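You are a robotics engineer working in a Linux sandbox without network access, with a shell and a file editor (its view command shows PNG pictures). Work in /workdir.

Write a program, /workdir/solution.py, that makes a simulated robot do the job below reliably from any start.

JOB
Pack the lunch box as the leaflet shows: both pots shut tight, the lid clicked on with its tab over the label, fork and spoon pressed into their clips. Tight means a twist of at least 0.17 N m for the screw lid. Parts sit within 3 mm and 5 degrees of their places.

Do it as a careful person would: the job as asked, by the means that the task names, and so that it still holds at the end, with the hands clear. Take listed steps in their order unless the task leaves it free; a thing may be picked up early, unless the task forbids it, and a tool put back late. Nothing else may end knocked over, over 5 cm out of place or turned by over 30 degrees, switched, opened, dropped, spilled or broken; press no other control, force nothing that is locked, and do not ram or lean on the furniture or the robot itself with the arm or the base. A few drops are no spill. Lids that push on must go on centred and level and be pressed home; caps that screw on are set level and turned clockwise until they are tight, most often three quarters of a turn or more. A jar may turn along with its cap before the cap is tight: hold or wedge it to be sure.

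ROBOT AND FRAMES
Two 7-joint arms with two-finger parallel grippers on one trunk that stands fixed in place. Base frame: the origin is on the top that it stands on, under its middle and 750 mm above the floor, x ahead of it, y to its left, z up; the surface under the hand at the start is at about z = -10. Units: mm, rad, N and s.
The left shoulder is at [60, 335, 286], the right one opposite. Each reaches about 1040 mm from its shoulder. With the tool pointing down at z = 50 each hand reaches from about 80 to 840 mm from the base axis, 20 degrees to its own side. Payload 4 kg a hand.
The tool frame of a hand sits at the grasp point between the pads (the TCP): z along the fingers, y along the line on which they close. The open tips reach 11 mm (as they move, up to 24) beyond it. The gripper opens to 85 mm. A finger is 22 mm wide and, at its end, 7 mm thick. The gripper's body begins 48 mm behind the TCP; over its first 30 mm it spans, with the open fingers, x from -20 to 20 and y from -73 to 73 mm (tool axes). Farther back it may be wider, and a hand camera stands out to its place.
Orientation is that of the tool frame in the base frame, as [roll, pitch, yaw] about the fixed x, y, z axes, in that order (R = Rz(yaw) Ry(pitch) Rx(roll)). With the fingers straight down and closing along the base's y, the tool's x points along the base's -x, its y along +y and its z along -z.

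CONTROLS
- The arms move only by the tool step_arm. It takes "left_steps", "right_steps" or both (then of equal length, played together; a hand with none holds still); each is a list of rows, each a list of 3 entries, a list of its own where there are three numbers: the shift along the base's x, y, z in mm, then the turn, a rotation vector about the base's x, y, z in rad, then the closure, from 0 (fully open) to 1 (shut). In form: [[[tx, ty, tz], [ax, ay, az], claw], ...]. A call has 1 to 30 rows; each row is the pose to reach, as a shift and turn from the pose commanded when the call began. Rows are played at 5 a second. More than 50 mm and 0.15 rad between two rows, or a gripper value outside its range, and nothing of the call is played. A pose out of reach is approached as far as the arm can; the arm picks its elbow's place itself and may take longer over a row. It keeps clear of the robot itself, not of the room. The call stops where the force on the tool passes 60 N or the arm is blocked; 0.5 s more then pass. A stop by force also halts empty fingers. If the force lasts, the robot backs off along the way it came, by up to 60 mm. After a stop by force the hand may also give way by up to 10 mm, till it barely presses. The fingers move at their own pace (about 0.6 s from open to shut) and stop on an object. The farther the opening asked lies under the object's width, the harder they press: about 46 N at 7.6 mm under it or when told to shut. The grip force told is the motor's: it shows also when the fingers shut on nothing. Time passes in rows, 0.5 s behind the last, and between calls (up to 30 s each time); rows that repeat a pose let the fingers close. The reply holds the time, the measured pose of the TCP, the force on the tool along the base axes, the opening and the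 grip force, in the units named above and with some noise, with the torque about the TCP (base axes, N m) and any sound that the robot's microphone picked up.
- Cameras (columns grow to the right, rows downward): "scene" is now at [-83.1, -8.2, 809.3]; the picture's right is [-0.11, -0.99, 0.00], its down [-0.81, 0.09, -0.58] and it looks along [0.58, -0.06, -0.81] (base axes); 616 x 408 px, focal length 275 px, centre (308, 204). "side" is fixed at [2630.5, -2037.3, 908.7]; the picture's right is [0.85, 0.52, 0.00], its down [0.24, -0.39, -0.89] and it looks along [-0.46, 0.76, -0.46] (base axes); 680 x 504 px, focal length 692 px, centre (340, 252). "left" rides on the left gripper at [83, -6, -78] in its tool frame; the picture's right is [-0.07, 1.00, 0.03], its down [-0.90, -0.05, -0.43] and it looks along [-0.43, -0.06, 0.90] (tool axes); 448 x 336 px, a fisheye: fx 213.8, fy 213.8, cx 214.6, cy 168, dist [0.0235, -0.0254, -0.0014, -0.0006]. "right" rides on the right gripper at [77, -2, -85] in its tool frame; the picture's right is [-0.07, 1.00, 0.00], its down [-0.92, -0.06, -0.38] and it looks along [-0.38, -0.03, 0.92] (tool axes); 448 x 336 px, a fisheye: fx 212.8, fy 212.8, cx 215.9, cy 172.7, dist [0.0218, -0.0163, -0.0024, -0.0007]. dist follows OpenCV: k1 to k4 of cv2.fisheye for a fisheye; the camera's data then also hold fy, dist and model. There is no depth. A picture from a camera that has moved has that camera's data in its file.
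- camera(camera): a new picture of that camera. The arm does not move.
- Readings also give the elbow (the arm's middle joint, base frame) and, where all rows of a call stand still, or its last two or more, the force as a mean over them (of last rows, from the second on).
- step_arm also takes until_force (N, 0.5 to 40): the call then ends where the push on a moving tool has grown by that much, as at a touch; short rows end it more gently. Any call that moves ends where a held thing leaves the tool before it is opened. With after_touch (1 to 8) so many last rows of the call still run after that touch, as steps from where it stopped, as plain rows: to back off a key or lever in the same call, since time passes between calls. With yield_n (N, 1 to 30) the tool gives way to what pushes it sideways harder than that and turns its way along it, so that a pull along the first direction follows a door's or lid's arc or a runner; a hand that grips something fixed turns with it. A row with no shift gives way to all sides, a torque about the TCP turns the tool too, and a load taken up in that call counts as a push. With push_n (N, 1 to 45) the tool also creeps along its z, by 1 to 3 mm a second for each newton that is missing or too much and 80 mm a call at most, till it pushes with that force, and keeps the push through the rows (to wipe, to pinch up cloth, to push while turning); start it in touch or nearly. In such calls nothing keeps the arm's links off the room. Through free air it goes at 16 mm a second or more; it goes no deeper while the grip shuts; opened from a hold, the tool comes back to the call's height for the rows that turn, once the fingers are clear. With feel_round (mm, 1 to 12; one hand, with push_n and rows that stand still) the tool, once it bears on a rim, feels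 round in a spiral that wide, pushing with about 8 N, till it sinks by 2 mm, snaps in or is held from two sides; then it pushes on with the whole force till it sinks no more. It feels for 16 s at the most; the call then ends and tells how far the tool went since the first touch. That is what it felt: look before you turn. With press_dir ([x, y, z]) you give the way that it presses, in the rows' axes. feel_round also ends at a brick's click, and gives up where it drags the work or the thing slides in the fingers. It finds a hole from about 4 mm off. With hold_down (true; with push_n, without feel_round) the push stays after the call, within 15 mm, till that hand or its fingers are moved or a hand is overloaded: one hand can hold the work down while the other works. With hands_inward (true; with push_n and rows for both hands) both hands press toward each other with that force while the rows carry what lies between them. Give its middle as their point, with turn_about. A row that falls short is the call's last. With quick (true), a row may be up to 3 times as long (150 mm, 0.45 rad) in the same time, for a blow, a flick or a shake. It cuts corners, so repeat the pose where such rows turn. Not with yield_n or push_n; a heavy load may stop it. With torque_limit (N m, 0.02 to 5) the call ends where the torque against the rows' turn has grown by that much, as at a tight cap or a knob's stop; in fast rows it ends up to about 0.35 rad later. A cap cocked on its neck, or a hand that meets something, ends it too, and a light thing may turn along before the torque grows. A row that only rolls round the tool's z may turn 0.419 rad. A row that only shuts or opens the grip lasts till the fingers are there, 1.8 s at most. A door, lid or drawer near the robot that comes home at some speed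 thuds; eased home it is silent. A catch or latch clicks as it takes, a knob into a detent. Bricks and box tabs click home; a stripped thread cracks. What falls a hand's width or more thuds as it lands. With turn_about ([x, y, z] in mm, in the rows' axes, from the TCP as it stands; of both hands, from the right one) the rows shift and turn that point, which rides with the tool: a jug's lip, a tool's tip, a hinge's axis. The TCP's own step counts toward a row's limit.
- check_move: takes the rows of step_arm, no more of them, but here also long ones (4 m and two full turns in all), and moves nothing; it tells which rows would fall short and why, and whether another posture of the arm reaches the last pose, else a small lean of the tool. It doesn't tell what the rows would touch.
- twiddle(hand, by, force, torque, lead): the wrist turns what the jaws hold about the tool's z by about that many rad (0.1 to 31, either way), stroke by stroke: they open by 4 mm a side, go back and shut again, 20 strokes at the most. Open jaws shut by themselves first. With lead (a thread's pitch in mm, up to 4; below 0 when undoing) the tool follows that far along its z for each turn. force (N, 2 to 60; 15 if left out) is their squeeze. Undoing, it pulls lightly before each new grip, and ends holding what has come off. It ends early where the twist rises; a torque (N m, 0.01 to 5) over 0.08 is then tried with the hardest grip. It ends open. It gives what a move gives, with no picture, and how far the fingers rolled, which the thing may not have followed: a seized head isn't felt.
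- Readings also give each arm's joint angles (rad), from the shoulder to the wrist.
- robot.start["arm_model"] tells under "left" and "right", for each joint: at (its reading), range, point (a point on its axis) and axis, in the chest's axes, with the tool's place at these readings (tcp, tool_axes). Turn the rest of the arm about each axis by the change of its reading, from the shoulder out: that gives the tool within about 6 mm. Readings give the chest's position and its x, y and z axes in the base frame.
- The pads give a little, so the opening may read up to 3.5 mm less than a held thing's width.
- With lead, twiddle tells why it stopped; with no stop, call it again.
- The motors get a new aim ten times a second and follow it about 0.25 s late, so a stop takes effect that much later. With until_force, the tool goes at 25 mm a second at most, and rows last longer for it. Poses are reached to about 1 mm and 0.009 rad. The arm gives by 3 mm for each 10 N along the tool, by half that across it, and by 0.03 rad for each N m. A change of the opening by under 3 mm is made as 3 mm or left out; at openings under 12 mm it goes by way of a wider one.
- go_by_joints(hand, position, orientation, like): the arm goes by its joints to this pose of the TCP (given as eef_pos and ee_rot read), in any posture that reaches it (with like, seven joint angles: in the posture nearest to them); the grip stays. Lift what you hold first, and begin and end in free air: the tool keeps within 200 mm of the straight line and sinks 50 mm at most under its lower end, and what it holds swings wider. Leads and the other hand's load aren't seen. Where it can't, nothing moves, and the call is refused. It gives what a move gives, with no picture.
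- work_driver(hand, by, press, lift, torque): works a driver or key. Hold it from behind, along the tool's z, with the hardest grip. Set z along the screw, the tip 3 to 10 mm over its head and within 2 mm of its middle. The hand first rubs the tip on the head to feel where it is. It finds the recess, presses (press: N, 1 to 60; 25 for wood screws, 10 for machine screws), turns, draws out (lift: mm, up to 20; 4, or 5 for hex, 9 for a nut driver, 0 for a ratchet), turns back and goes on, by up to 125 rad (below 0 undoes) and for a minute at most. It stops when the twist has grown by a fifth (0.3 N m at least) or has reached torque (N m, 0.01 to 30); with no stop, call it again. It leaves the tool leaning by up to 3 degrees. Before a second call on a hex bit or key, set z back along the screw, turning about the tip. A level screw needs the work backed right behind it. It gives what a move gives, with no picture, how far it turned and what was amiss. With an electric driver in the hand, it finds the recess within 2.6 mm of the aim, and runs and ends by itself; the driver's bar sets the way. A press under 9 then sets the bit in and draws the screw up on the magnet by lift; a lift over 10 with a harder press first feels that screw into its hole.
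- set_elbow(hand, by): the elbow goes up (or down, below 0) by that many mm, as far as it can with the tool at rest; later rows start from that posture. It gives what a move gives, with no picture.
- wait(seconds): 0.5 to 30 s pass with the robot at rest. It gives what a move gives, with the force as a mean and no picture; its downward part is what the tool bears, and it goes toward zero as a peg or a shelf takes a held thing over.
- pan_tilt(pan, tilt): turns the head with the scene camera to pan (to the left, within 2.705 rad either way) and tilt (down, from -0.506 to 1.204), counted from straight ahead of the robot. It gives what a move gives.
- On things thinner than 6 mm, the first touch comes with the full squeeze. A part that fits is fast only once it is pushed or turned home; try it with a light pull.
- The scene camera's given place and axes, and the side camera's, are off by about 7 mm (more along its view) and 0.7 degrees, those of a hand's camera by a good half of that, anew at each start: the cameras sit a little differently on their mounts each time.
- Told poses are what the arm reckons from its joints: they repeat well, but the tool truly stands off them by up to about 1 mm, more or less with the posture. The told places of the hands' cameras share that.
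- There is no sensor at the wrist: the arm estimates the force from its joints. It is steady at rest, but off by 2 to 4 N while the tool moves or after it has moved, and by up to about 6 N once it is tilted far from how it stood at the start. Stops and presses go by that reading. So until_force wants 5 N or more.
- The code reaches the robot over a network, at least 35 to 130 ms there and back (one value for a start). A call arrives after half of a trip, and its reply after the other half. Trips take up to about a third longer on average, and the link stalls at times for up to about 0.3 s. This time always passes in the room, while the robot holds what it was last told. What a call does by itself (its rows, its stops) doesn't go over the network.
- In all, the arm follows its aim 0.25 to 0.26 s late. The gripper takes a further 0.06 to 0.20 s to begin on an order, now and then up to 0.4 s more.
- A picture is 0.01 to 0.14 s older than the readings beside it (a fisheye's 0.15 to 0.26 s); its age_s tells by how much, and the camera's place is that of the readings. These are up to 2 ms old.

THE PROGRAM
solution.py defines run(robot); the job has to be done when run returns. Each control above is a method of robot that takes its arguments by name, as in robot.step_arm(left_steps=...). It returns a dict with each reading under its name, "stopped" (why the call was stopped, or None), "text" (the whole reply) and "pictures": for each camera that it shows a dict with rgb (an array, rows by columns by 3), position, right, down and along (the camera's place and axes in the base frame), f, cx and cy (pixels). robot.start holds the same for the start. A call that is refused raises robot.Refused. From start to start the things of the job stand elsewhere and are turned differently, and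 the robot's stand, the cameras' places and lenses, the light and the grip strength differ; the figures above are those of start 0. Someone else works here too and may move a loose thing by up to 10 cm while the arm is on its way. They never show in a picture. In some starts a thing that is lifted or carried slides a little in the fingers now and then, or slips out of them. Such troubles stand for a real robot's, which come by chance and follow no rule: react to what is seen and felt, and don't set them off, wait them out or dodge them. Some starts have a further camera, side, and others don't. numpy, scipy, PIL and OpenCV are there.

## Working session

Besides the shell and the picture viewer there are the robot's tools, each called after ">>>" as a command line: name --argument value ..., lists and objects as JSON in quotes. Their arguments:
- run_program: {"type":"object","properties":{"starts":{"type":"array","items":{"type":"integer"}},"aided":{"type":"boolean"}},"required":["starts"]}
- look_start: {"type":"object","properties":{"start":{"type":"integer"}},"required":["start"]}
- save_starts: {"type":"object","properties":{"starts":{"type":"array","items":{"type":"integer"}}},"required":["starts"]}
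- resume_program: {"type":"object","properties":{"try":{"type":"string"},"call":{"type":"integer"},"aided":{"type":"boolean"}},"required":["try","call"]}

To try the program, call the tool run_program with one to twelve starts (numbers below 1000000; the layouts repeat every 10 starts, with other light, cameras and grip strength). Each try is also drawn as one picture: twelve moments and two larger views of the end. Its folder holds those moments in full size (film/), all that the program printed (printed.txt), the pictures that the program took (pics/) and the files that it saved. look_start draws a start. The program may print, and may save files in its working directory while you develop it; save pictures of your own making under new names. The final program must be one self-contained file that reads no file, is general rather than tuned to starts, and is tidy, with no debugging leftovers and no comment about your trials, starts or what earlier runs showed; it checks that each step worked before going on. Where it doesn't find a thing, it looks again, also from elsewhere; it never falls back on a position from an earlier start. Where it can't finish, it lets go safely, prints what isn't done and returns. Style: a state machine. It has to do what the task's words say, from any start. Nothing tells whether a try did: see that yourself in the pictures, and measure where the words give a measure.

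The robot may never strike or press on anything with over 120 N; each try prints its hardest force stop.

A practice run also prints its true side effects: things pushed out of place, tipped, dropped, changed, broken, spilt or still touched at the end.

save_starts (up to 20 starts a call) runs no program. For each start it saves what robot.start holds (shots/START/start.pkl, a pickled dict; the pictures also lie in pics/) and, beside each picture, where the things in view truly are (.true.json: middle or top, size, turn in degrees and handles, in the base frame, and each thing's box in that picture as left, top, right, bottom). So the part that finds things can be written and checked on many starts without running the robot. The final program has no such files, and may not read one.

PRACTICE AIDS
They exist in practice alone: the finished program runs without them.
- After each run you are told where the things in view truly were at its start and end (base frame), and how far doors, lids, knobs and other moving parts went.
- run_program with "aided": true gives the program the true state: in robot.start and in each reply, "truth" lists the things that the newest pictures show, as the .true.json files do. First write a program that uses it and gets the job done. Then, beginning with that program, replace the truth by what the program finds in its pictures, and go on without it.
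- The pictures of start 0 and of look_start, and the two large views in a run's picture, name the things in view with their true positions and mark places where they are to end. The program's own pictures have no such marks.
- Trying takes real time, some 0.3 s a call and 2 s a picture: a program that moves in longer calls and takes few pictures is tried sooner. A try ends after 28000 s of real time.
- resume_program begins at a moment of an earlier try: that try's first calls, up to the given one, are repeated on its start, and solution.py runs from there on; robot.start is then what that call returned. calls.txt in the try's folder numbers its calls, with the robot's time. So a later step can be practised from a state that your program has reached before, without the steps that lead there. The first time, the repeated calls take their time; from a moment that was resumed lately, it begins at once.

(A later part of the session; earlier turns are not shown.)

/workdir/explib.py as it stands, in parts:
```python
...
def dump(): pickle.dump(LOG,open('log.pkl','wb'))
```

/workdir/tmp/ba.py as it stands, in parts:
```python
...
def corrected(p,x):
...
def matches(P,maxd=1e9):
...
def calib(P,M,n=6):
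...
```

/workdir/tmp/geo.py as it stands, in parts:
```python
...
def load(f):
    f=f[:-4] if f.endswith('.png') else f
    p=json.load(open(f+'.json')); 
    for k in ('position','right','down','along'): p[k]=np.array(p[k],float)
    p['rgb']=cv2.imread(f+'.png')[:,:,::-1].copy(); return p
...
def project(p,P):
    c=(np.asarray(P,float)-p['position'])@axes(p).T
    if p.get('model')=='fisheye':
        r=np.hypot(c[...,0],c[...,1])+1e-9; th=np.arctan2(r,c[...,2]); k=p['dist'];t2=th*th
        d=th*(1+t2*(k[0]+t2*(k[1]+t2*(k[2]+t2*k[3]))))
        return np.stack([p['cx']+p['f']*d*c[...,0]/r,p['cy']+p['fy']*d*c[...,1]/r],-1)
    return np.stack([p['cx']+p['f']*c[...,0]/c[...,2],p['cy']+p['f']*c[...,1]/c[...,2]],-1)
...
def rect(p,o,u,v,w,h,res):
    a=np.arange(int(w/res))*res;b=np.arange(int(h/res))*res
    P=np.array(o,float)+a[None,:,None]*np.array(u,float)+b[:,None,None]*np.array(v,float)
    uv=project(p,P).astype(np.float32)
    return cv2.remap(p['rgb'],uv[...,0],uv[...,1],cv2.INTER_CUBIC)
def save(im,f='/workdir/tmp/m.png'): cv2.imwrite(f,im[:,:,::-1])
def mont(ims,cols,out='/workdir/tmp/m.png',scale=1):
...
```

View /workdir/tmp/m.png

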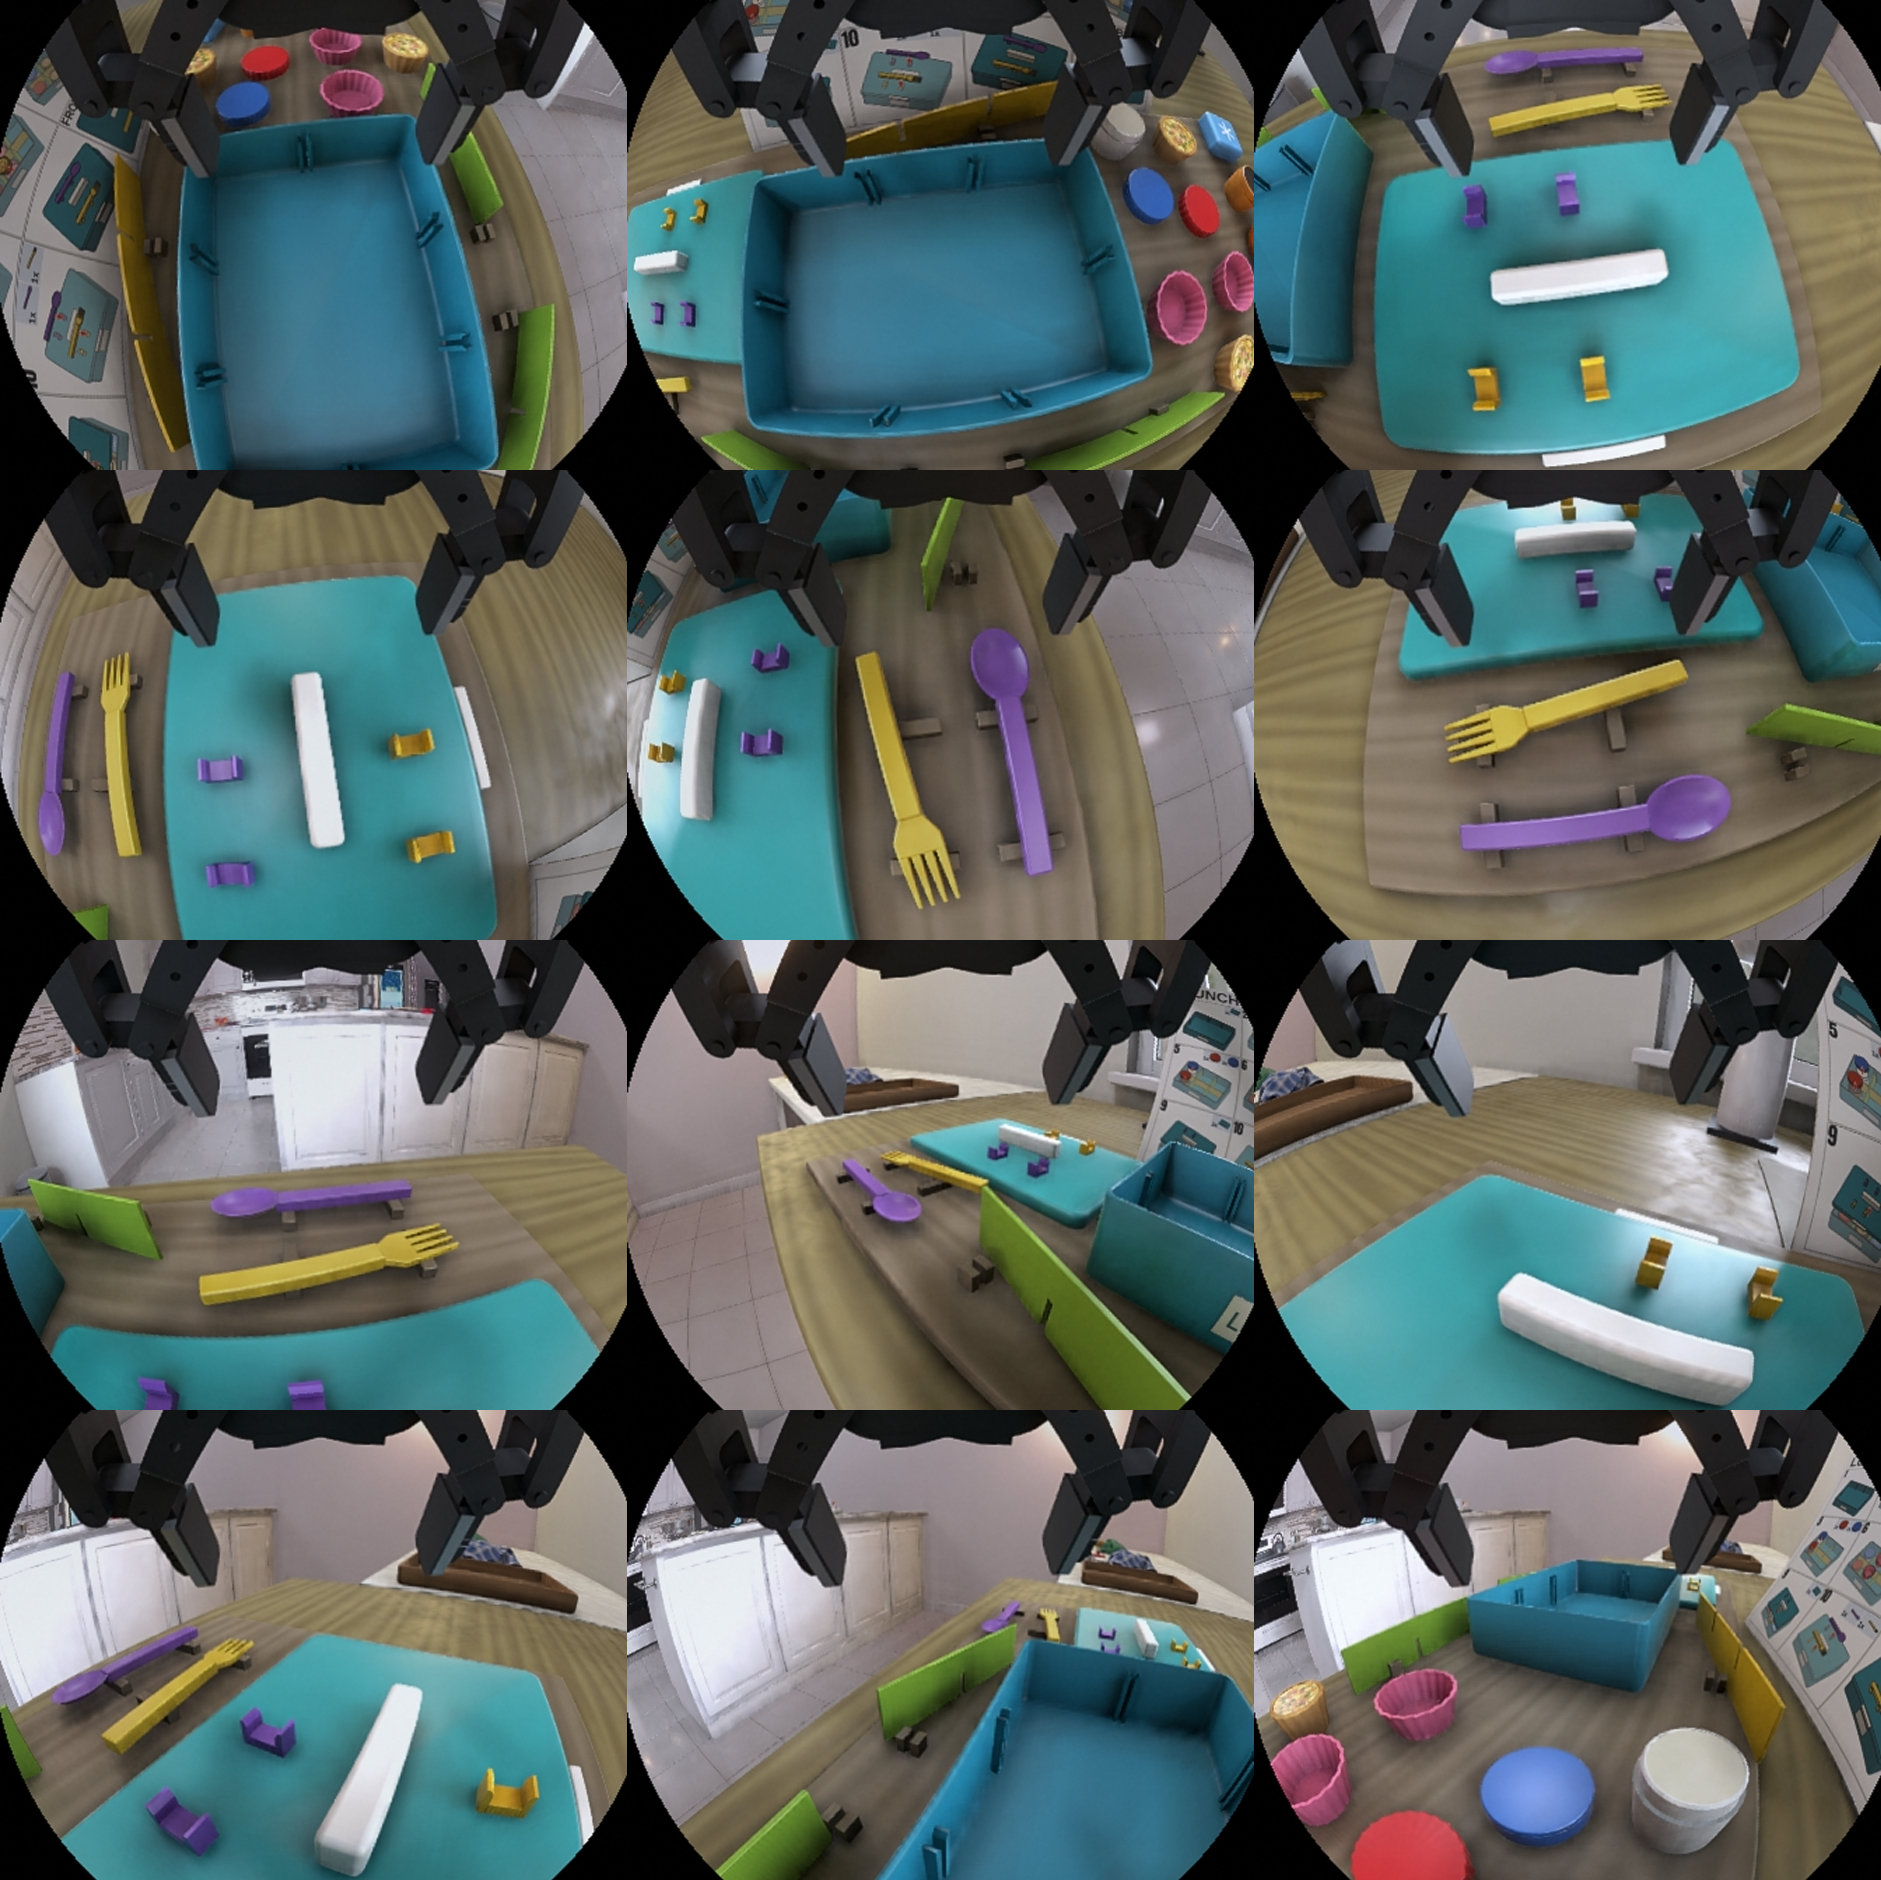

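```bash
cd /workdir/tmp; cat > m1.py <<'EOF'
from ba import *
L=pickle.load(open('../runs/003_start0/log.pkl','rb'))
P=[o['pictures'][c] for t,c,o in L]
P0=[load(f) for f in sorted(glob.glob('../runs/002_start0/pics/*right.png'))]
M=matches(P);calib(P,M,9);calib(P,M)
P+=P0
M=matches(P);calib(P,M,9);calib(P,M,7);x=calib(P,M)
Q=[corrected(p,x) for p in P]
pickle.dump(Q,open('Q3.pkl','wb'))
a=np.radians(4);u=np.array([-np.sin(a),np.cos(a),0]);v=np.array([np.cos(a),np.sin(a),0])
ims=[]
for i in (11,12,13,14):
    im=rect(Q[i],np.array([485,-120,60])-u*140-v*100,u,v,280,200,0.333333)
    ims.append(im)
mont(ims,2)
EOF
python3 m1.py; grep -n "leaf\|^[0-9]" ../runs/003_start0/printed.txt | head -20
```

```text
2512 med 0.31591917758138 [ 5.222  1.858  0.554  0.003  0.001 -0.007 -0.001  0.255 -0.204] sd [0.058 0.162 0.174 0.001 0.001 0.    0.001 0.255 0.172]
2512 med 0.3189683537268977 [ 5.226  1.963  0.251  0.002 -0.    -0.007] sd [0.055 0.143 0.084 0.    0.    0.   ]
10034 med 0.3633841165473516 [ 5.009  1.679 -0.115 -0.001  0.002 -0.006  0.     0.169 -0.319] sd [0.04  0.106 0.09  0.    0.001 0.    0.    0.148 0.106]
10034 med 0.36398527059459124 [ 4.994  1.821 -0.186 -0.002  0.001 -0.006  0.   ] sd [0.038 0.095 0.086 0.    0.    0.    0.   ]
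10034 med 0.36692076136084917 [ 4.987  1.866 -0.081 -0.002  0.001 -0.006] sd [0.039 0.093 0.061 0.    0.    0.   ]
1:2 [ 220.8630996  -153.01682145  260.79507164] [220.6, -153.0, 261.0] [0.194, 0.518, -0.377, 1.754, -0.213, 1.674, -0.468]
2:3 [213.6110996  -55.31082145 260.79507164] [213.3, -54.7, 260.6] [0.387, 0.613, -0.405, 1.593, -0.309, 1.66, -0.654]
3:4 [206.3590996   42.39517855 260.79507164] [205.5, 42.9, 260.3] [0.555, 0.74, -0.438, 1.361, -0.354, 1.672, -0.838]
4:8 [249.1140996   45.54017855 187.35507164] [249.2, 44.9, 187.5] [0.541, 0.897, -0.398, 1.297, -0.291, 1.625, -0.749]
5:7 [256.3660996  -52.16582145 187.35507164] [256.0, -52.8, 187.5] [0.374, 0.787, -0.377, 1.534, -0.234, 1.576, -0.59]
6:6 [ 263.6180996  -149.87182145  187.35507164] [263.6, -150.3, 187.6] [0.202, 0.71, -0.339, 1.689, -0.145, 1.564, -0.426]
7:5 [ 270.8700996  -247.57782145  187.35507164] [271.0, -247.7, 187.4] [0.01, 0.667, -0.309, 1.775, -0.016, 1.573, -0.267]
8:9 [ 313.6250996  -244.43282145  113.91507164] [313.6, -244.2, 114.0] [0.038, 0.867, -0.272, 1.656, 0.026, 1.496, -0.255]
9:10 [ 306.3730996  -146.72682145  113.91507164] [305.9, -146.5, 114.0] [0.208, 0.904, -0.312, 1.573, -0.084, 1.501, -0.398]
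10:11 [299.1210996  -49.02082145 113.91507164] [298.9, -48.7, 113.6] [0.375, 0.972, -0.34, 1.41, -0.175, 1.538, -0.539]
11:12 [291.8690996   48.68517855 113.91507164] [291.3, 48.4, 113.6] [0.539, 1.068, -0.353, 1.173, -0.241, 1.611, -0.679]
```

View /workdir/tmp/m.png

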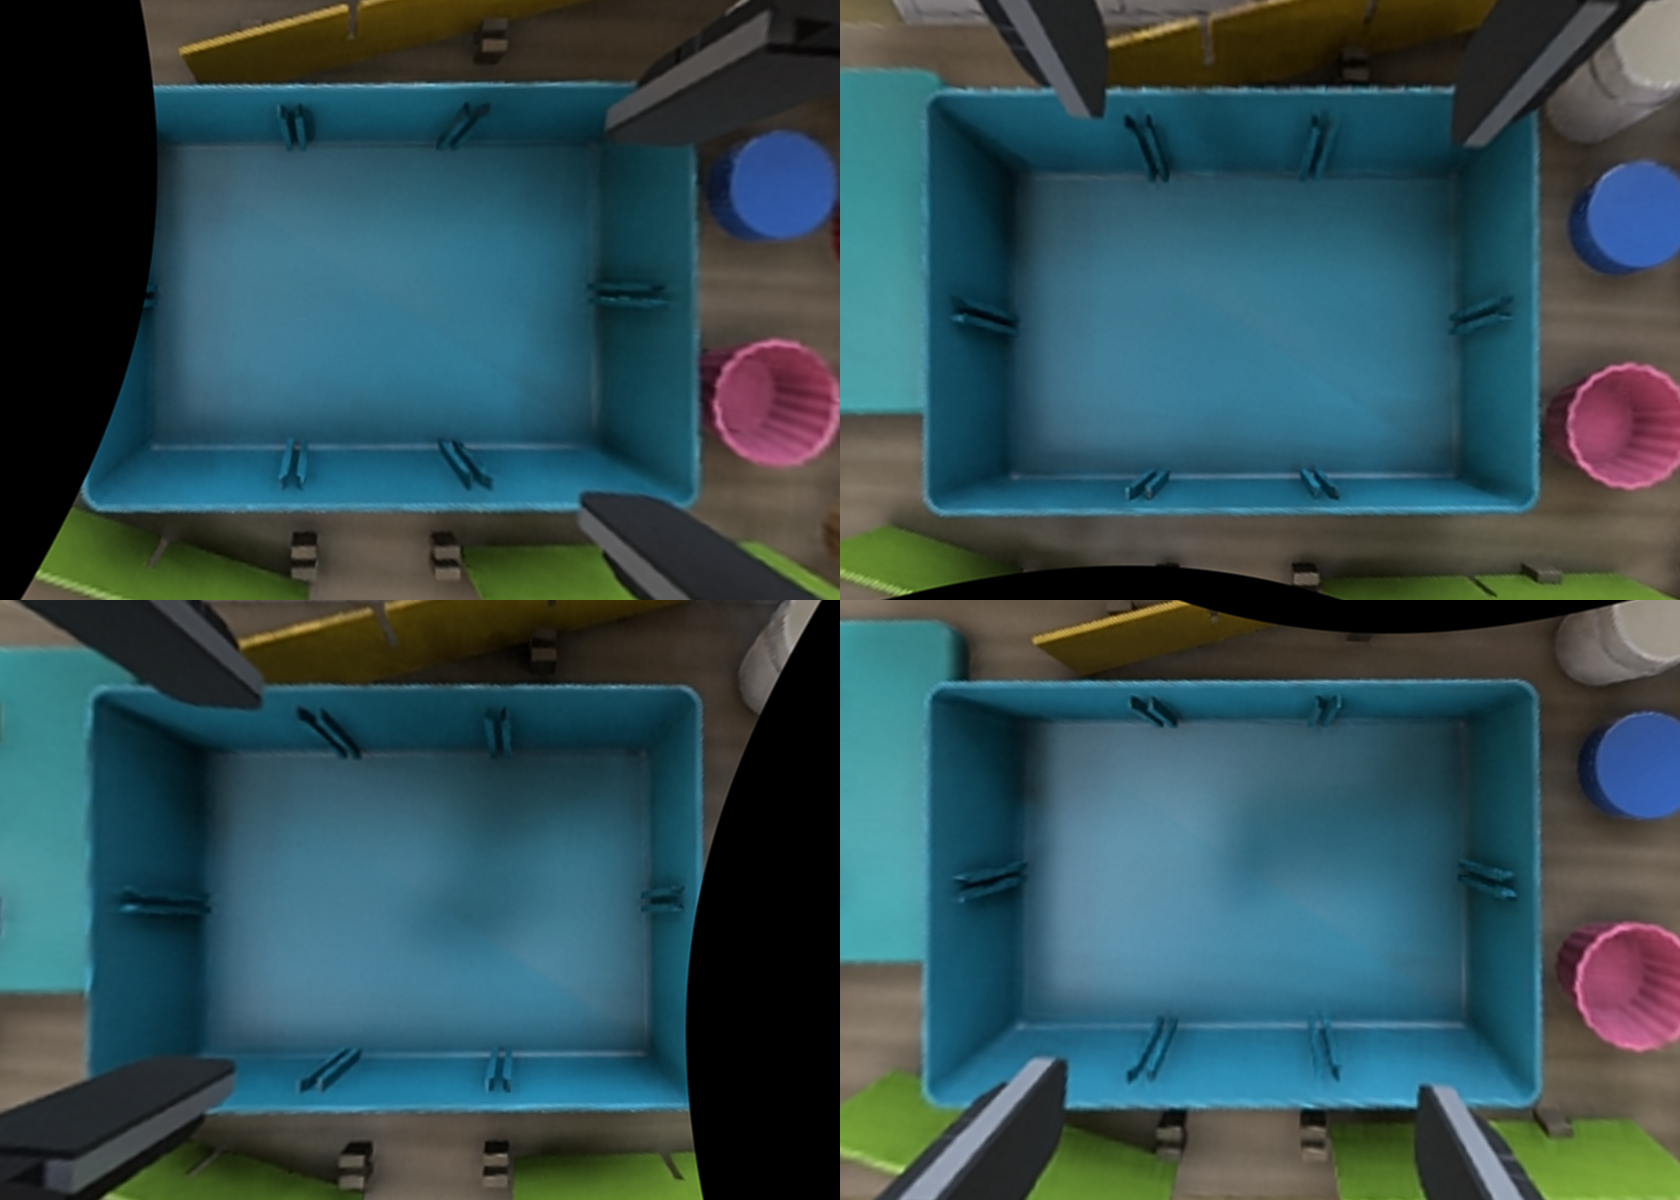

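```bash
cd /workdir/tmp; cat > col.py <<'EOF'
from geo import *
import collections
np.set_printoptions(precision=2,suppress=True,linewidth=200)
S=collections.defaultdict(list)
for i in range(20):
    T=json.load(open(f'../shots/{i}/pics/000_scene.true.json'))['things']
    for c in ('left','right','scene'):
        p=load(f'../shots/{i}/pics/000_{c}')
        seen=[t['centre'] for t in json.load(open(f'../shots/{i}/pics/000_{c}.true.json'))['things']]
        items=[]
        for t in T:
            if t['centre'] not in seen: continue
            q=np.array(t['centre']);q[2]=t['foot_top_z'][1]
            a=np.radians(t['yaw']);d=np.array([np.cos(a),np.sin(a),0])
            if t['name']=='lunch box lid': q=q+d*75;q[2]-=15
            items.append((t['name'],q))
        cups=[np.array(t['centre']) for t in T if t['name'] in('baking cup','snap lid','screw lid')]
        q=np.mean(cups,0);q[2]=3;items.append(('board',q))
        for n,q in items:
            u,v=np.round(project(p,q)).astype(int)
            if not(8<u<p['rgb'].shape[1]-8 and 8<v<215+100*(c=='scene')): continue
            if 'divider' in n or n in('lunch fork','lunch spoon'):
                w=p['rgb'][v-5:v+6,u-5:u+6].reshape(-1,3).astype(float);s=w.max(1)-w.min(1);m=w[np.argsort(-s)[:10]].mean(0)
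            else: m=np.median(p['rgb'][v-2:v+3,u-2:u+3].reshape(-1,3),0)
            S[n].append(cv2.cvtColor((m/255).astype(np.float32)[None,None],cv2.COLOR_RGB2HSV)[0,0])
for n,v in S.items():
    v=np.array(v)
    if n in('screw lid','raisin pot'): v[:,0]=(v[:,0]+180)%360-180
    print(f'{n:15s}',len(v),*[np.percentile(v[:,k],[2,15,50,85,98]) for k in range(3)])
EOF
python3 col.py
```

```text
long divider    58 [38.84 40.5  43.52 48.39 53.04] [0.47 0.55 0.64 0.81 0.95] [0.38 0.45 0.56 0.75 0.88]
short divider   110 [ 64.86  74.42  81.44  86.86 169.17] [0.39 0.55 0.66 0.75 0.8 ] [0.37 0.45 0.57 0.72 0.8 ]
dip pot         53 [ 26.7   32.33  46.96  68.06 291.73] [0.06 0.11 0.16 0.22 0.3 ] [0.31 0.68 0.83 1.   1.  ]
raisin pot      52 [-17.04  -1.05  12.63  21.17  35.5 ] [0.13 0.17 0.27 0.36 0.69] [0.16 0.2  0.25 0.31 0.4 ]
baking cup      119 [ 26.93 332.09 341.35 349.67 355.17] [0.47 0.5  0.55 0.62 0.68] [0.43 0.48 0.57 0.71 0.78]
mini quiche     110 [26.46 31.5  37.77 44.51 49.55] [0.39 0.49 0.56 0.65 0.72] [0.43 0.65 0.78 0.91 0.98]
clementine      53 [15.74 19.58 24.37 28.9  33.56] [0.54 0.74 0.84 0.91 0.98] [0.51 0.69 0.81 0.92 1.  ]
ice pack        56 [187.52 196.56 206.78 212.96 224.4 ] [0.09 0.19 0.33 0.49 0.66] [0.64 0.75 0.89 0.98 1.  ]
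snap lid        58 [208.8  213.82 216.77 221.52 226.65] [0.35 0.58 0.66 0.71 0.78] [0.49 0.54 0.66 0.79 0.84]
screw lid       60 [-9.37 -6.29 -1.06  3.28 11.62] [0.53 0.67 0.75 0.83 0.86] [0.51 0.57 0.67 0.85 0.92]
lunch box lid   49 [159.38 166.97 174.78 183.65 189.59] [0.35 0.45 0.56 0.66 0.73] [0.28 0.37 0.5  0.61 0.7 ]
lunch fork      50 [36.17 40.43 45.75 51.19 53.74] [0.54 0.61 0.7  0.79 0.84] [0.57 0.69 0.88 0.97 0.99]
lunch spoon     42 [ 21.08  36.25 269.89 279.6  357.16] [0.3  0.39 0.46 0.51 0.59] [0.36 0.41 0.57 0.71 0.81]
board           60 [16.29 21.89 30.88 38.51 46.12] [0.18 0.23 0.3  0.37 0.39] [0.31 0.38 0.46 0.62 0.71]
```

```bash
mkdir -p /workdir/src; cd /workdir/src; cat > a_geom.py <<'EOF'
import cv2
import numpy as np
from scipy.optimize import least_squares
from scipy.spatial.transform import Rotation

PI = np.pi
UP = np.array([0.0, 0.0, 1.0])


# ---------------------------------------------------------------------------
# Geometry. A pose is a 4 x 4 matrix, in mm.
# ---------------------------------------------------------------------------

def pose(place=(0, 0, 0), turn=(0, 0, 0)):
    T = np.eye(4)
    T[:3, :3] = cv2.Rodrigues(np.array(turn, float))[0]
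    T[:3, 3] = place
    return T


def level(place, yaw=0.0):
    return pose(place, (0, 0, yaw))


def hand_pose(place, yaw):
    """Fingers straight down, the camera standing out in the direction yaw."""
    return level(place, yaw) @ pose(turn=(PI, 0, 0))


def raised(T, by):
    return pose((0, 0, by)) @ T


def at_height(T, z):
    return raised(T, z - T[2, 3])


def nudged(T, step):
    """T shifted by step[:3] and turned about its origin by step[3:], in base axes."""
    N = pose(T[:3, 3] + step[:3], step[3:6])
    N[:3, :3] = N[:3, :3] @ T[:3, :3]
    return N


def difference(A, B):
    """The step for which nudged(A, step) is B."""
    turn = Rotation.from_matrix(B[:3, :3] @ A[:3, :3].T).as_rotvec()
    return np.r_[B[:3, 3] - A[:3, 3], turn]


def apply(T, points):
    return np.asarray(points, float) @ T[:3, :3].T + T[:3, 3]


def yaw_of(T):
    return np.arctan2(T[1, 0], T[0, 0])


def tilt_of(T):
    return np.arccos(np.clip(T[2, 2], -1, 1))


def wrap(angle, period=2 * PI):
    return (angle + period / 2) % period - period / 2


def norm(v):
    return np.linalg.norm(v, axis=-1)


def unit(v):
    return v / (norm(v)[..., None] + 1e-12)


def ramp(v, zero, one):
    return np.clip((v - zero) / (one - zero), 0, 1)


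inverse = np.linalg.inv


def block(xs, ys, zs):
    return np.array([[x, y, z] for x in xs for y in ys for z in zs], float)


def turned(*profile):
    """Corner points of a body of revolution, from (radius, height) pairs."""
    a = np.arange(40) * PI / 20
    return np.vstack([np.c_[r * np.cos(a), r * np.sin(a), np.full(40, z)] for r, z in profile])


def rounded(half_x, half_y, radius, z):
    """Corner points of a rectangle with round corners."""
    points = []
    for k, (sx, sy) in enumerate(((1, 1), (-1, 1), (-1, -1), (1, -1))):
        for a in (k + np.linspace(0, 1, 5)) * PI / 2:
            points.append((sx * (half_x - radius) + radius * np.cos(a),
                           sy * (half_y - radius) + radius * np.sin(a), z))
    return np.array(points)
EOF
cat > b_view.py <<'EOF'


# ---------------------------------------------------------------------------
# Pictures
# ---------------------------------------------------------------------------

# Middle and half width of the hue in degrees, least saturation.
HUES = {"teal": (182, 28, 0.30), "yellow": (45, 13, 0.56), "green": (85, 22, 0.42),
        "orange": (26, 12, 0.60), "pink": (338, 17, 0.36), "red": (358, 12, 0.52),
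        "blue": (219, 13, 0.42), "ice": (208, 17, 0.22), "purple": (272, 26, 0.24),
        "crust": (36, 16, 0.47)}


class View:
    """A picture with its camera. `camera` maps (right, down, along) to the base frame."""

    def __init__(self, picture, mount_error=np.eye(4), gain=(1, 1, 1)):
        self.rgb = picture["rgb"].astype(np.float32) * np.float32(gain) / 255
        self.told = pose(picture["position"])
        axes = np.array([picture["right"], picture["down"], picture["along"]], float).T
        self.told[:3, :3] = Rotation.from_matrix(axes).as_matrix()
        self.camera = self.told @ mount_error
        self.focal = np.array([picture["f"], picture.get("fy", picture["f"])], float)
        self.centre = np.array([picture["cx"], picture["cy"]], float)
        self.dist = picture["dist"] if picture.get("model") == "fisheye" else None
        lit = (cv2.blur(self.rgb.max(2), (3, 3)) > 0.035).astype(np.uint8)
        lit = cv2.morphologyEx(lit, cv2.MORPH_CLOSE, np.ones((15, 15), np.uint8))
        self.clear = cv2.erode(lit, np.ones((7, 7), np.uint8)).astype(np.float32)
        self.masks = {}

    @property
    def eye(self):
        return self.camera[:3, 3]

    def stretch(self, angle):
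        k, s = self.dist, angle * angle
        return 1 + s * (k[0] + s * (k[1] + s * (k[2] + s * k[3])))

    def project(self, points):
        c = (np.asarray(points, float) - self.eye) @ self.camera[:3, :3]
        if self.dist is None:
            return self.centre + self.focal * c[..., :2] / np.maximum(c[..., 2:], 1)
        r = np.hypot(c[..., 0], c[..., 1]) + 1e-9
        angle = np.minimum(np.arctan2(r, c[..., 2]), 1.45)
        return self.centre + self.focal * c[..., :2] * (angle * self.stretch(angle) / r)[..., None]

    def own_rays(self, pixels):
        p = (np.asarray(pixels, float) - self.centre) / self.focal
        r = norm(p)[..., None] + 1e-12
        angle = np.arctan(r)
        if self.dist is not None:
            for _ in range(10):
                angle = np.minimum(r / self.stretch(angle), 1.45)
        return np.concatenate([np.sin(angle) * p / r, np.cos(angle)], -1)

    def on_level(self, pixels, z):
        rays = self.own_rays(pixels) @ self.camera[:3, :3].T
        return self.eye + rays * (z - self.eye[2]) / np.minimum(rays[..., 2:], -1e-3)

    def mask(self, colour):
        """How much each pixel looks like the colour, from 0 to 1."""
        if colour not in self.masks:
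            hsv = cv2.cvtColor(cv2.GaussianBlur(self.rgb, (0, 0), 0.6), cv2.COLOR_RGB2HSV)
            hue, saturation, value = cv2.split(hsv)
            if colour == "white":
                m = ramp(saturation, 0.27, 0.17) * ramp(value, 0.35, 0.6)
            elif colour == "dark":
                m = ramp(saturation, 0.6, 0.45) * ramp(value, 0.42, 0.3)
            else:
                middle, half, least = HUES[colour]
                m = (ramp(abs(wrap(hue - middle, 360)), half + 4, half - 4)
                     * ramp(saturation, least - 0.08, least + 0.08) * ramp(value, 0.06, 0.14))
            self.masks[colour] = m.astype(np.float32)
        return self.masks[colour]

    def outline(self, corners, spacing=2.5):
        """Points on the outline of a convex body: two corners each and the share of the second."""
        rays = corners - self.eye
        ahead = unit(unit(rays).mean(0))
        across = unit(np.cross(ahead, self.camera[:3, 1] + 0.01 * self.camera[:3, 0]))
        flat = rays @ np.c_[across, np.cross(ahead, across)] / np.maximum(rays @ ahead, 1)[:, None]
        i = cv2.convexHull(np.float32(flat * 200), returnPoints=False)[:, 0]
        j = np.roll(i, -1)
        run = np.r_[0, np.cumsum(norm(unit(rays[i]) - unit(rays[j])) * self.focal[0] + 1e-9)]
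        at = np.arange(min(spacing, run[-1]) / 2, run[-1], spacing)
        k = np.searchsorted(run, at) - 1
        t = (at - run[k]) / (run[k + 1] - run[k])
        near, far = norm(rays[i[k]]), norm(rays[j[k]])
        return i[k], j[k], (t * near / (t * near + (1 - t) * far))[:, None]

    def cover(self, bodies, margin=0):
        """The pixels that these convex bodies cover."""
        covered = np.zeros(self.clear.shape, np.uint8)
        for corners in bodies:
            i, j, t = self.outline(corners)
            line = self.project(corners[i] * (1 - t) + corners[j] * t)
            cv2.fillPoly(covered, [np.int32(np.round(line * 8))], 1, shift=3)
        kernel = np.ones((2 * abs(margin) + 1,) * 2, np.uint8)
        return (cv2.dilate if margin > 0 else cv2.erode)(covered, kernel)


def sample(image, pixels):
    pixels = np.float32(pixels)
    return cv2.remap(image, pixels[..., 0], pixels[..., 1], cv2.INTER_LINEAR)


def find_edges(view, clear, colour, pixels, normals, reach):
    """Where the colour ends along each outward normal: offsets in pixels, found, visible."""
    s = np.arange(-reach - 4, reach + 4.1, 0.5)
    line = pixels[:, None] + s[None, :, None] * normals[:, None]
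    side = (normals[:, ::-1] * (0.9, -0.9))[:, None]
    rgb = sum(sample(view.rgb, line + k * side) for k in (-1, 0, 1)) / 3
    mask = sum(sample(view.mask(colour), line + k * side) for k in (-1, 0, 1)) / 3
    free = sample(clear, line) > 0.99
    k = np.arange(8, len(s) - 8)
    fall = sum(mask[:, k - d] - mask[:, k + d] for d in (2, 3, 4, 5)) / 4
    slope = norm(rgb[:, k + 1] - rgb[:, k - 1])
    score = fall * np.sqrt(slope) * np.exp(-0.5 * (s[k] / reach) ** 2)
    score *= free[:, k - 4] & free[:, k] & free[:, k + 4]
    best = score.argmax(1)
    rows = np.arange(len(pixels))
    around = rgb[rows[:, None], k[best][:, None] + np.arange(-4, 5)]
    change = unit(around[:, 6:].mean(1) - around[:, :3].mean(1))
    weight = np.maximum(((around[:, 2:] - around[:, :-2]) * change[:, None]).sum(2), 0) ** 2 + 1e-12
    offset = s[k[best]] + weight @ np.arange(-1.5, 1.6, 0.5) / weight.sum(1)
    found = (fall[rows, best] > 0.25) & (score[rows, best] > 0.02)
    return offset, found, free[:, len(s) // 2]


class Fit:
    """Parameters of a shape, fitted so that its outlines lie on the edges in some views.

    build(x) gives the shape as (colour, corners) of convex bodies; those without a colour
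    only hide. `leeway` is how far each parameter is expected to be off; 0 keeps it fixed.
    `support` is the share of the visible outline that has an edge at its place."""

    def __init__(self, build, start, leeway, views, reaches=(8, 4, 2, 2), hidden=()):
        self.build, self.x = build, np.array(start, float)
        start, leeway = self.x.copy(), np.array(leeway, float)
        steps = np.diag(leeway)[leeway > 0]
        clear = [v.clear * (1 - v.cover(hidden)) if len(hidden) else v.clear for v in views]
        u = np.zeros(len(steps))
        self.support, self.spread = 0.0, leeway
        for reach in reaches:
            self.pair_up(views, clear, reach)
            if sum(len(p[2]) for p in self.pairs) < 8:
                return
            slopes = np.array([(self.misses(self.x + 0.01 * d) - self.misses(self.x)) / 0.01
                               for d in steps]).T
            miss, before = self.misses(self.x), u
            for scale in np.geomspace(reach, max(reach / 5, 0.45), 8):
                weight = 1 / (1 + ((miss + slopes @ (u - before)) / scale) ** 2) ** 1.5
                normal = slopes.T @ (slopes * weight[:, None]) + np.eye(len(u))
                u = np.linalg.solve(normal, slopes.T @ (weight * (slopes @ before - miss)))
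            self.x = start + u @ steps
        self.spread = np.sqrt(np.diag(inverse(normal))) @ steps
        self.support = (abs(self.misses(self.x)) < 1.0).sum() / max(self.visible, 20)

    def pair_up(self, views, clear, reach):
        self.pairs, self.visible = [], 0
        bodies = self.build(self.x)
        for view, free in zip(views, clear):
            for n, (colour, corners) in enumerate(bodies):
                if colour is None:
                    continue
                i, j, t = view.outline(corners)
                points = corners[i] * (1 - t) + corners[j] * t
                pixels = view.project(points)
                along = unit(view.project(points + 0.1 * unit(corners[j] - corners[i])) - pixels)
                normals = along[:, ::-1] * (1, -1)
                others = [b for m, (c, b) in enumerate(bodies) if m != n and c in (colour, None)]
                own = free * (1 - view.cover(others)) if others else free
                offset, ok, visible = find_edges(view, own, colour, pixels, normals, reach)
                edges = pixels + offset[:, None] * normals
                self.pairs.append((view, n, i[ok], j[ok], t[ok], edges[ok], normals[ok]))
                self.visible += visible.sum()

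    def misses(self, x):
        bodies = self.build(x)
        out = []
        for view, n, i, j, t, edges, normals in self.pairs:
            corners = bodies[n][1]
            pixels = view.project(corners[i] * (1 - t) + corners[j] * t)
            out.append(((pixels - edges) * normals).sum(1))
        return np.concatenate(out)
EOF
cd ../tmp; cat > dev.py <<'EOF'
import glob as _g
for _f in sorted(_g.glob('/workdir/src/[a-y]_*.py')): exec(compile(open(_f).read(),_f,'exec'))
import pickle, json, glob, sys, time
from geo import mont, save
np.set_printoptions(precision=2,suppress=True,linewidth=200)
def draw(view,bodies,fit=None,size=400,pad=12,full=False):
    pts=[]
    for c,b in bodies:
        i,j,t=view.outline(b);pts.append(view.project(b[i]*(1-t)+b[j]*t))
    A=np.vstack(pts) if pts else np.zeros((1,2));H,W=view.clear.shape
    lo=np.clip(A.min(0)-pad,0,[W-20,H-20]).astype(int);hi=np.clip(A.max(0)+pad,lo+20,[W,H]).astype(int)
    if full: lo=np.array([0,0]);hi=np.array([W,H])
    k=size/max(hi-lo)
    im=cv2.resize(np.uint8(np.clip(view.rgb*(0.6+0.4*view.clear[...,None]),0,1)*255)[lo[1]:hi[1],lo[0]:hi[0]],None,fx=k,fy=k,interpolation=cv2.INTER_CUBIC)
    f=lambda p:tuple(int(a) for a in np.round((p-lo+.5)*k-.5))
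    if fit:
        for pr in fit.pairs:
            if pr[0] is view:
                for e in pr[5]: cv2.circle(im,f(e),1,(0,0,0),-1)
    for p in A: cv2.circle(im,f(p),1 if size>300 else 0,(255,0,255),-1)
    return im
def flat(view,T,w,h,res,img=None):
    a=(np.arange(int(w/res))+.5)*res-w/2;b=h/2-(np.arange(int(h/res))+.5)*res
    P=T[:3,3]+a[None,:,None]*T[:3,0]+b[:,None,None]*T[:3,1]
    uv=np.float32(view.project(P))
    return np.uint8(np.clip(cv2.remap(view.rgb,uv[...,0],uv[...,1],cv2.INTER_CUBIC),0,1)*255)
def grid(im,w,h,res,step=10):
    for a in range(-int(w/2//step)*step,int(w/2)+1,step):
        for b in range(-int(h/2//step)*step,int(h/2)+1,step):
            cv2.circle(im,(int((a+w/2)/res),int((h/2-b)/res)),2 if a==0 or b==0 else 1,(255,0,0),-1)
    return im
EOF
cat > m2.py <<'EOF'
from dev import *
Q=[View(p) for p in pickle.load(open('Q3.pkl','rb'))]
def box(x): return [('teal',apply(level(x[:3],x[3]),rounded(x[4],x[5],x[6],0)))]
V=[Q[i] for i in (11,12,13,14)]
f=Fit(box,[485,-128,54,np.radians(94),107.5,74.5,8],[10,10,10,.1,5,5,3],V+[Q[40]]);print('box',f.x,np.degrees(f.x[3]),f.spread,f.support)
B=f.x.copy()
for v in V+[Q[39],Q[40]]:
    g=Fit(box,B,[10,10,10,.1,0,0,0],[v]);print(g.x,np.degrees(g.x[3]),g.support)
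ims=[draw(V[1],box(f.x),f,600)]
def lid(x): return [('teal',apply(level([x[0],x[1],2],x[3]),np.vstack([rounded(x[4],x[5],x[6],0),rounded(x[4],x[5],x[6],x[2]-1),rounded(x[4]-1,x[5]-1,x[6]-1,x[2])])))]
V=[Q[i] for i in (15,16,17,18,19,20,21,22,27)]
f=Fit(lid,[464,-374,11,np.radians(-86),111.5,78.5,10],[10,10,5,.1,5,5,3],V);print('lid',f.x,np.degrees(f.x[3]),f.spread,f.support)
LT=level([*f.x[:2],2],f.x[3]);ims.append(draw(V[0],lid(f.x),f,600))
def bar(x): return [('white',apply(LT,block([x[0]-x[2],x[0]+x[2]],[x[1]-x[3],x[1]+x[3]],[x[4],x[5]])))]
f=Fit(bar,[0,0,35,6,11,28],[3]*6,V);print('bar',f.x,f.spread,f.support);ims.append(draw(V[0],bar(f.x),f,600))
for c,y in(('yellow',-45),('purple',45)):
  for x0 in (-40,5):
    def clip(x): return [(c,apply(LT,block([x[0]-x[2],x[0]+x[2]],[x[1]-x[3],x[1]+x[3]],[x[4],x[5]])))]
    best=max((Fit(clip,[xx,y,4,9,11,23],[5,5,1,1,1,1],V) for xx in (x0-10,x0,x0+10)),key=lambda f:f.support)
    f=Fit(clip,best.x,[3]*6,V,(3,2,2));print('clip',c,f.x,f.spread,f.support)
for n,c,p,a,l in (('long','yellow',[362,-115],-71,104.5),('short','green',[607,-220],76,71.5),('short','green',[596,-10],-85,71.5)):
    def div(x): return [(c,apply(level([x[0],x[1],0],x[2]),block([-x[3],x[3]],[-x[4],x[4]],[x[5],x[6]])))]
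    f=Fit(div,[*p,np.radians(a),l,1.5,2,40],[3,3,.05,3,1,3,3],Q[8:31],(4,2,2));print(n,f.x,np.degrees(f.x[2]),f.spread,f.support)
BT=level([*B[:2],2],B[3])
pickle.dump((BT,LT),open('T3.pkl','wb'))
for i,x,y in ((11,-35,-68),(13,35,68),(13,100,0)):
    ims.append(grid(flat(Q[i],BT@pose([x,y,38]),30,30,0.05),30,30,.05,5))
mont(ims,3)
EOF
python3 m2.py
```

```text
box [ 484.71 -130.36   55.06    1.65  106.96   73.8     7.93] 94.28101833764808 [0.04 0.12 0.21 0.   0.2  0.11 0.66] 0.7792012057272042
[ 484.68 -129.7    55.13    1.65  106.96   73.8     7.93] 94.34873391019437 0.8847736625514403
[ 484.63 -130.31   54.86    1.65  106.96   73.8     7.93] 94.27030456563473 0.7836990595611285
[ 484.73 -130.35   54.68    1.65  106.96   73.8     7.93] 94.26049713570222 0.706959706959707
[ 484.72 -130.42   55.27    1.64  106.96   73.8     7.93] 94.23935902212504 0.7924528301886793
[ 483.11 -131.84   61.01    1.65  106.96   73.8     7.93] 94.37310224006319 0.7956204379562044
[ 488.1  -130.3    58.09    1.64  106.96   73.8     7.93] 94.01840283375006 0.7653631284916201
lid [ 464.79 -374.26   11.61   -1.49  110.51   77.09    9.94] -85.6167298926279 [0.04 0.06 0.11 0.   0.12 0.06 0.48] 0.7966507177033493
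bar [-0.23 -0.15 37.61  6.42 12.93 26.96] [0.08 0.04 0.09 0.05 0.2  0.11] 0.7485779294653014
clip yellow [-47.34 -43.84   4.15   9.01  11.8   21.48] [0.15 0.17 0.13 0.15 0.39 0.37] 0.7104072398190046
clip yellow [ -0.18 -43.58   4.42   8.47  11.31  21.75] [0.09 0.2  0.09 0.2  0.4  0.46] 0.7907949790794979
clip purple [-47.2   43.84   3.7    9.27  11.81  21.24] [0.14 0.15 0.14 0.18 0.44 0.45] 0.6197183098591549
clip purple [ 0.19 44.22  4.37  8.76 12.83 22.23] [0.09 0.16 0.1  0.24 0.51 0.49] 0.74235807860262
long [ 363.48 -115.54   -1.24  104.17    1.33    2.72   40.26] -71.3240063954119 [0.12 0.15 0.   0.18 0.12 0.25 0.21] 0.6333819241982507
short [ 608.8  -219.82    1.32   71.2     1.55    3.36   40.55] 75.89594515750512 [0.06 0.12 0.   0.13 0.08 0.18 0.13] 0.7241962774957699
short [595.48 -11.24  -1.48  70.18   1.24   6.24  42.47] -84.92640391376938 [0.31 0.41 0.   0.43 0.31 0.75 0.6 ] 0.7677419354838709
```

View /workdir/tmp/m.png

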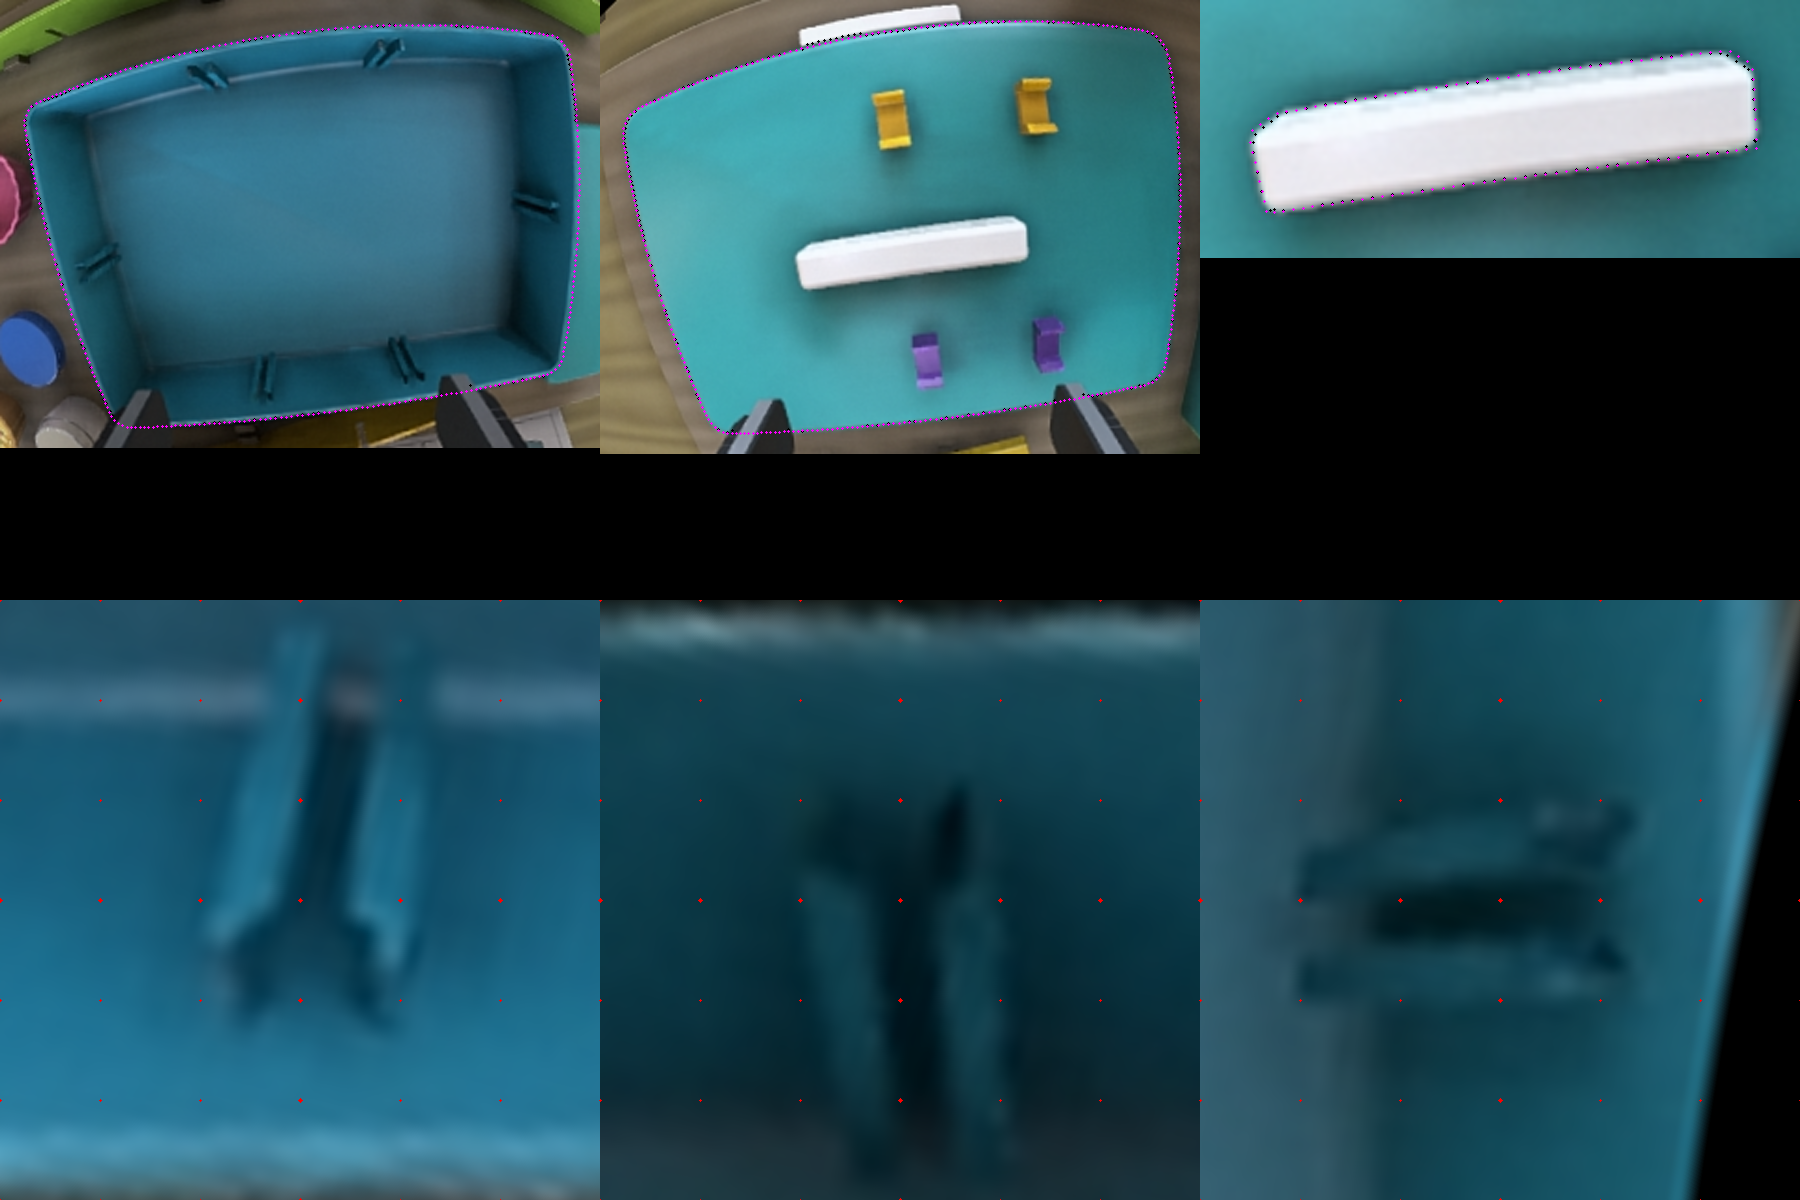

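```bash
cd /workdir/tmp; cat > m3.py <<'EOF'
from dev import *
Q=[View(p) for p in pickle.load(open('Q3.pkl','rb'))]
ims=[]
ims.append(grid(flat(Q[19],level([575,-384,15],np.radians(-76)),140,40,0.14),140,40,.14,10))
ims.append(grid(flat(Q[20],level([629,-373,16],np.radians(94)),140,40,0.14),140,40,.14,10))
ims.append(grid(flat(Q[23],level([575,-384,13],np.radians(-76))@pose(turn=(PI/2,0,0)),140,40,0.14),140,40,.14,10))
ims.append(grid(flat(Q[23],level([629,-373,13],np.radians(94))@pose(turn=(PI/2,0,0)),140,40,0.14),140,40,.14,10))
o=np.array([192.6,-330,270]);u=np.array([-0.074,0.997,0]);v=np.array([0.503,0.037,-0.864]);n=np.array([0.861,0.064,0.504])
T=np.eye(4);T[:3,0]=u;T[:3,1]=-v;T[:3,2]=n;T[:3,3]=o+370*u+273*v
im=flat(Q[10],T,100,84,0.1)
save(np.hstack([np.vstack([i[:280,:999] for i in ims[:3]]),im[:840]]))
from scipy import ndimage
class F(View):
    def __init__(s,im): s.rgb=np.float32(im)/255;s.masks={}
f=F(im)
for c in('teal','purple','yellow'):
    l,k=ndimage.label(f.mask(c)>.3);a=ndimage.sum(l>0,l,range(1,k+1))
    for i in np.argsort(-a)[:2]: print(c,ndimage.find_objects(l)[i])
EOF
python3 m3.py
```

```text
teal (slice(97, 712, None), slice(61, 940, None))
purple (slice(178, 287, None), slice(257, 729, None))
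yellow (slice(537, 620, None), slice(261, 691, None))
```

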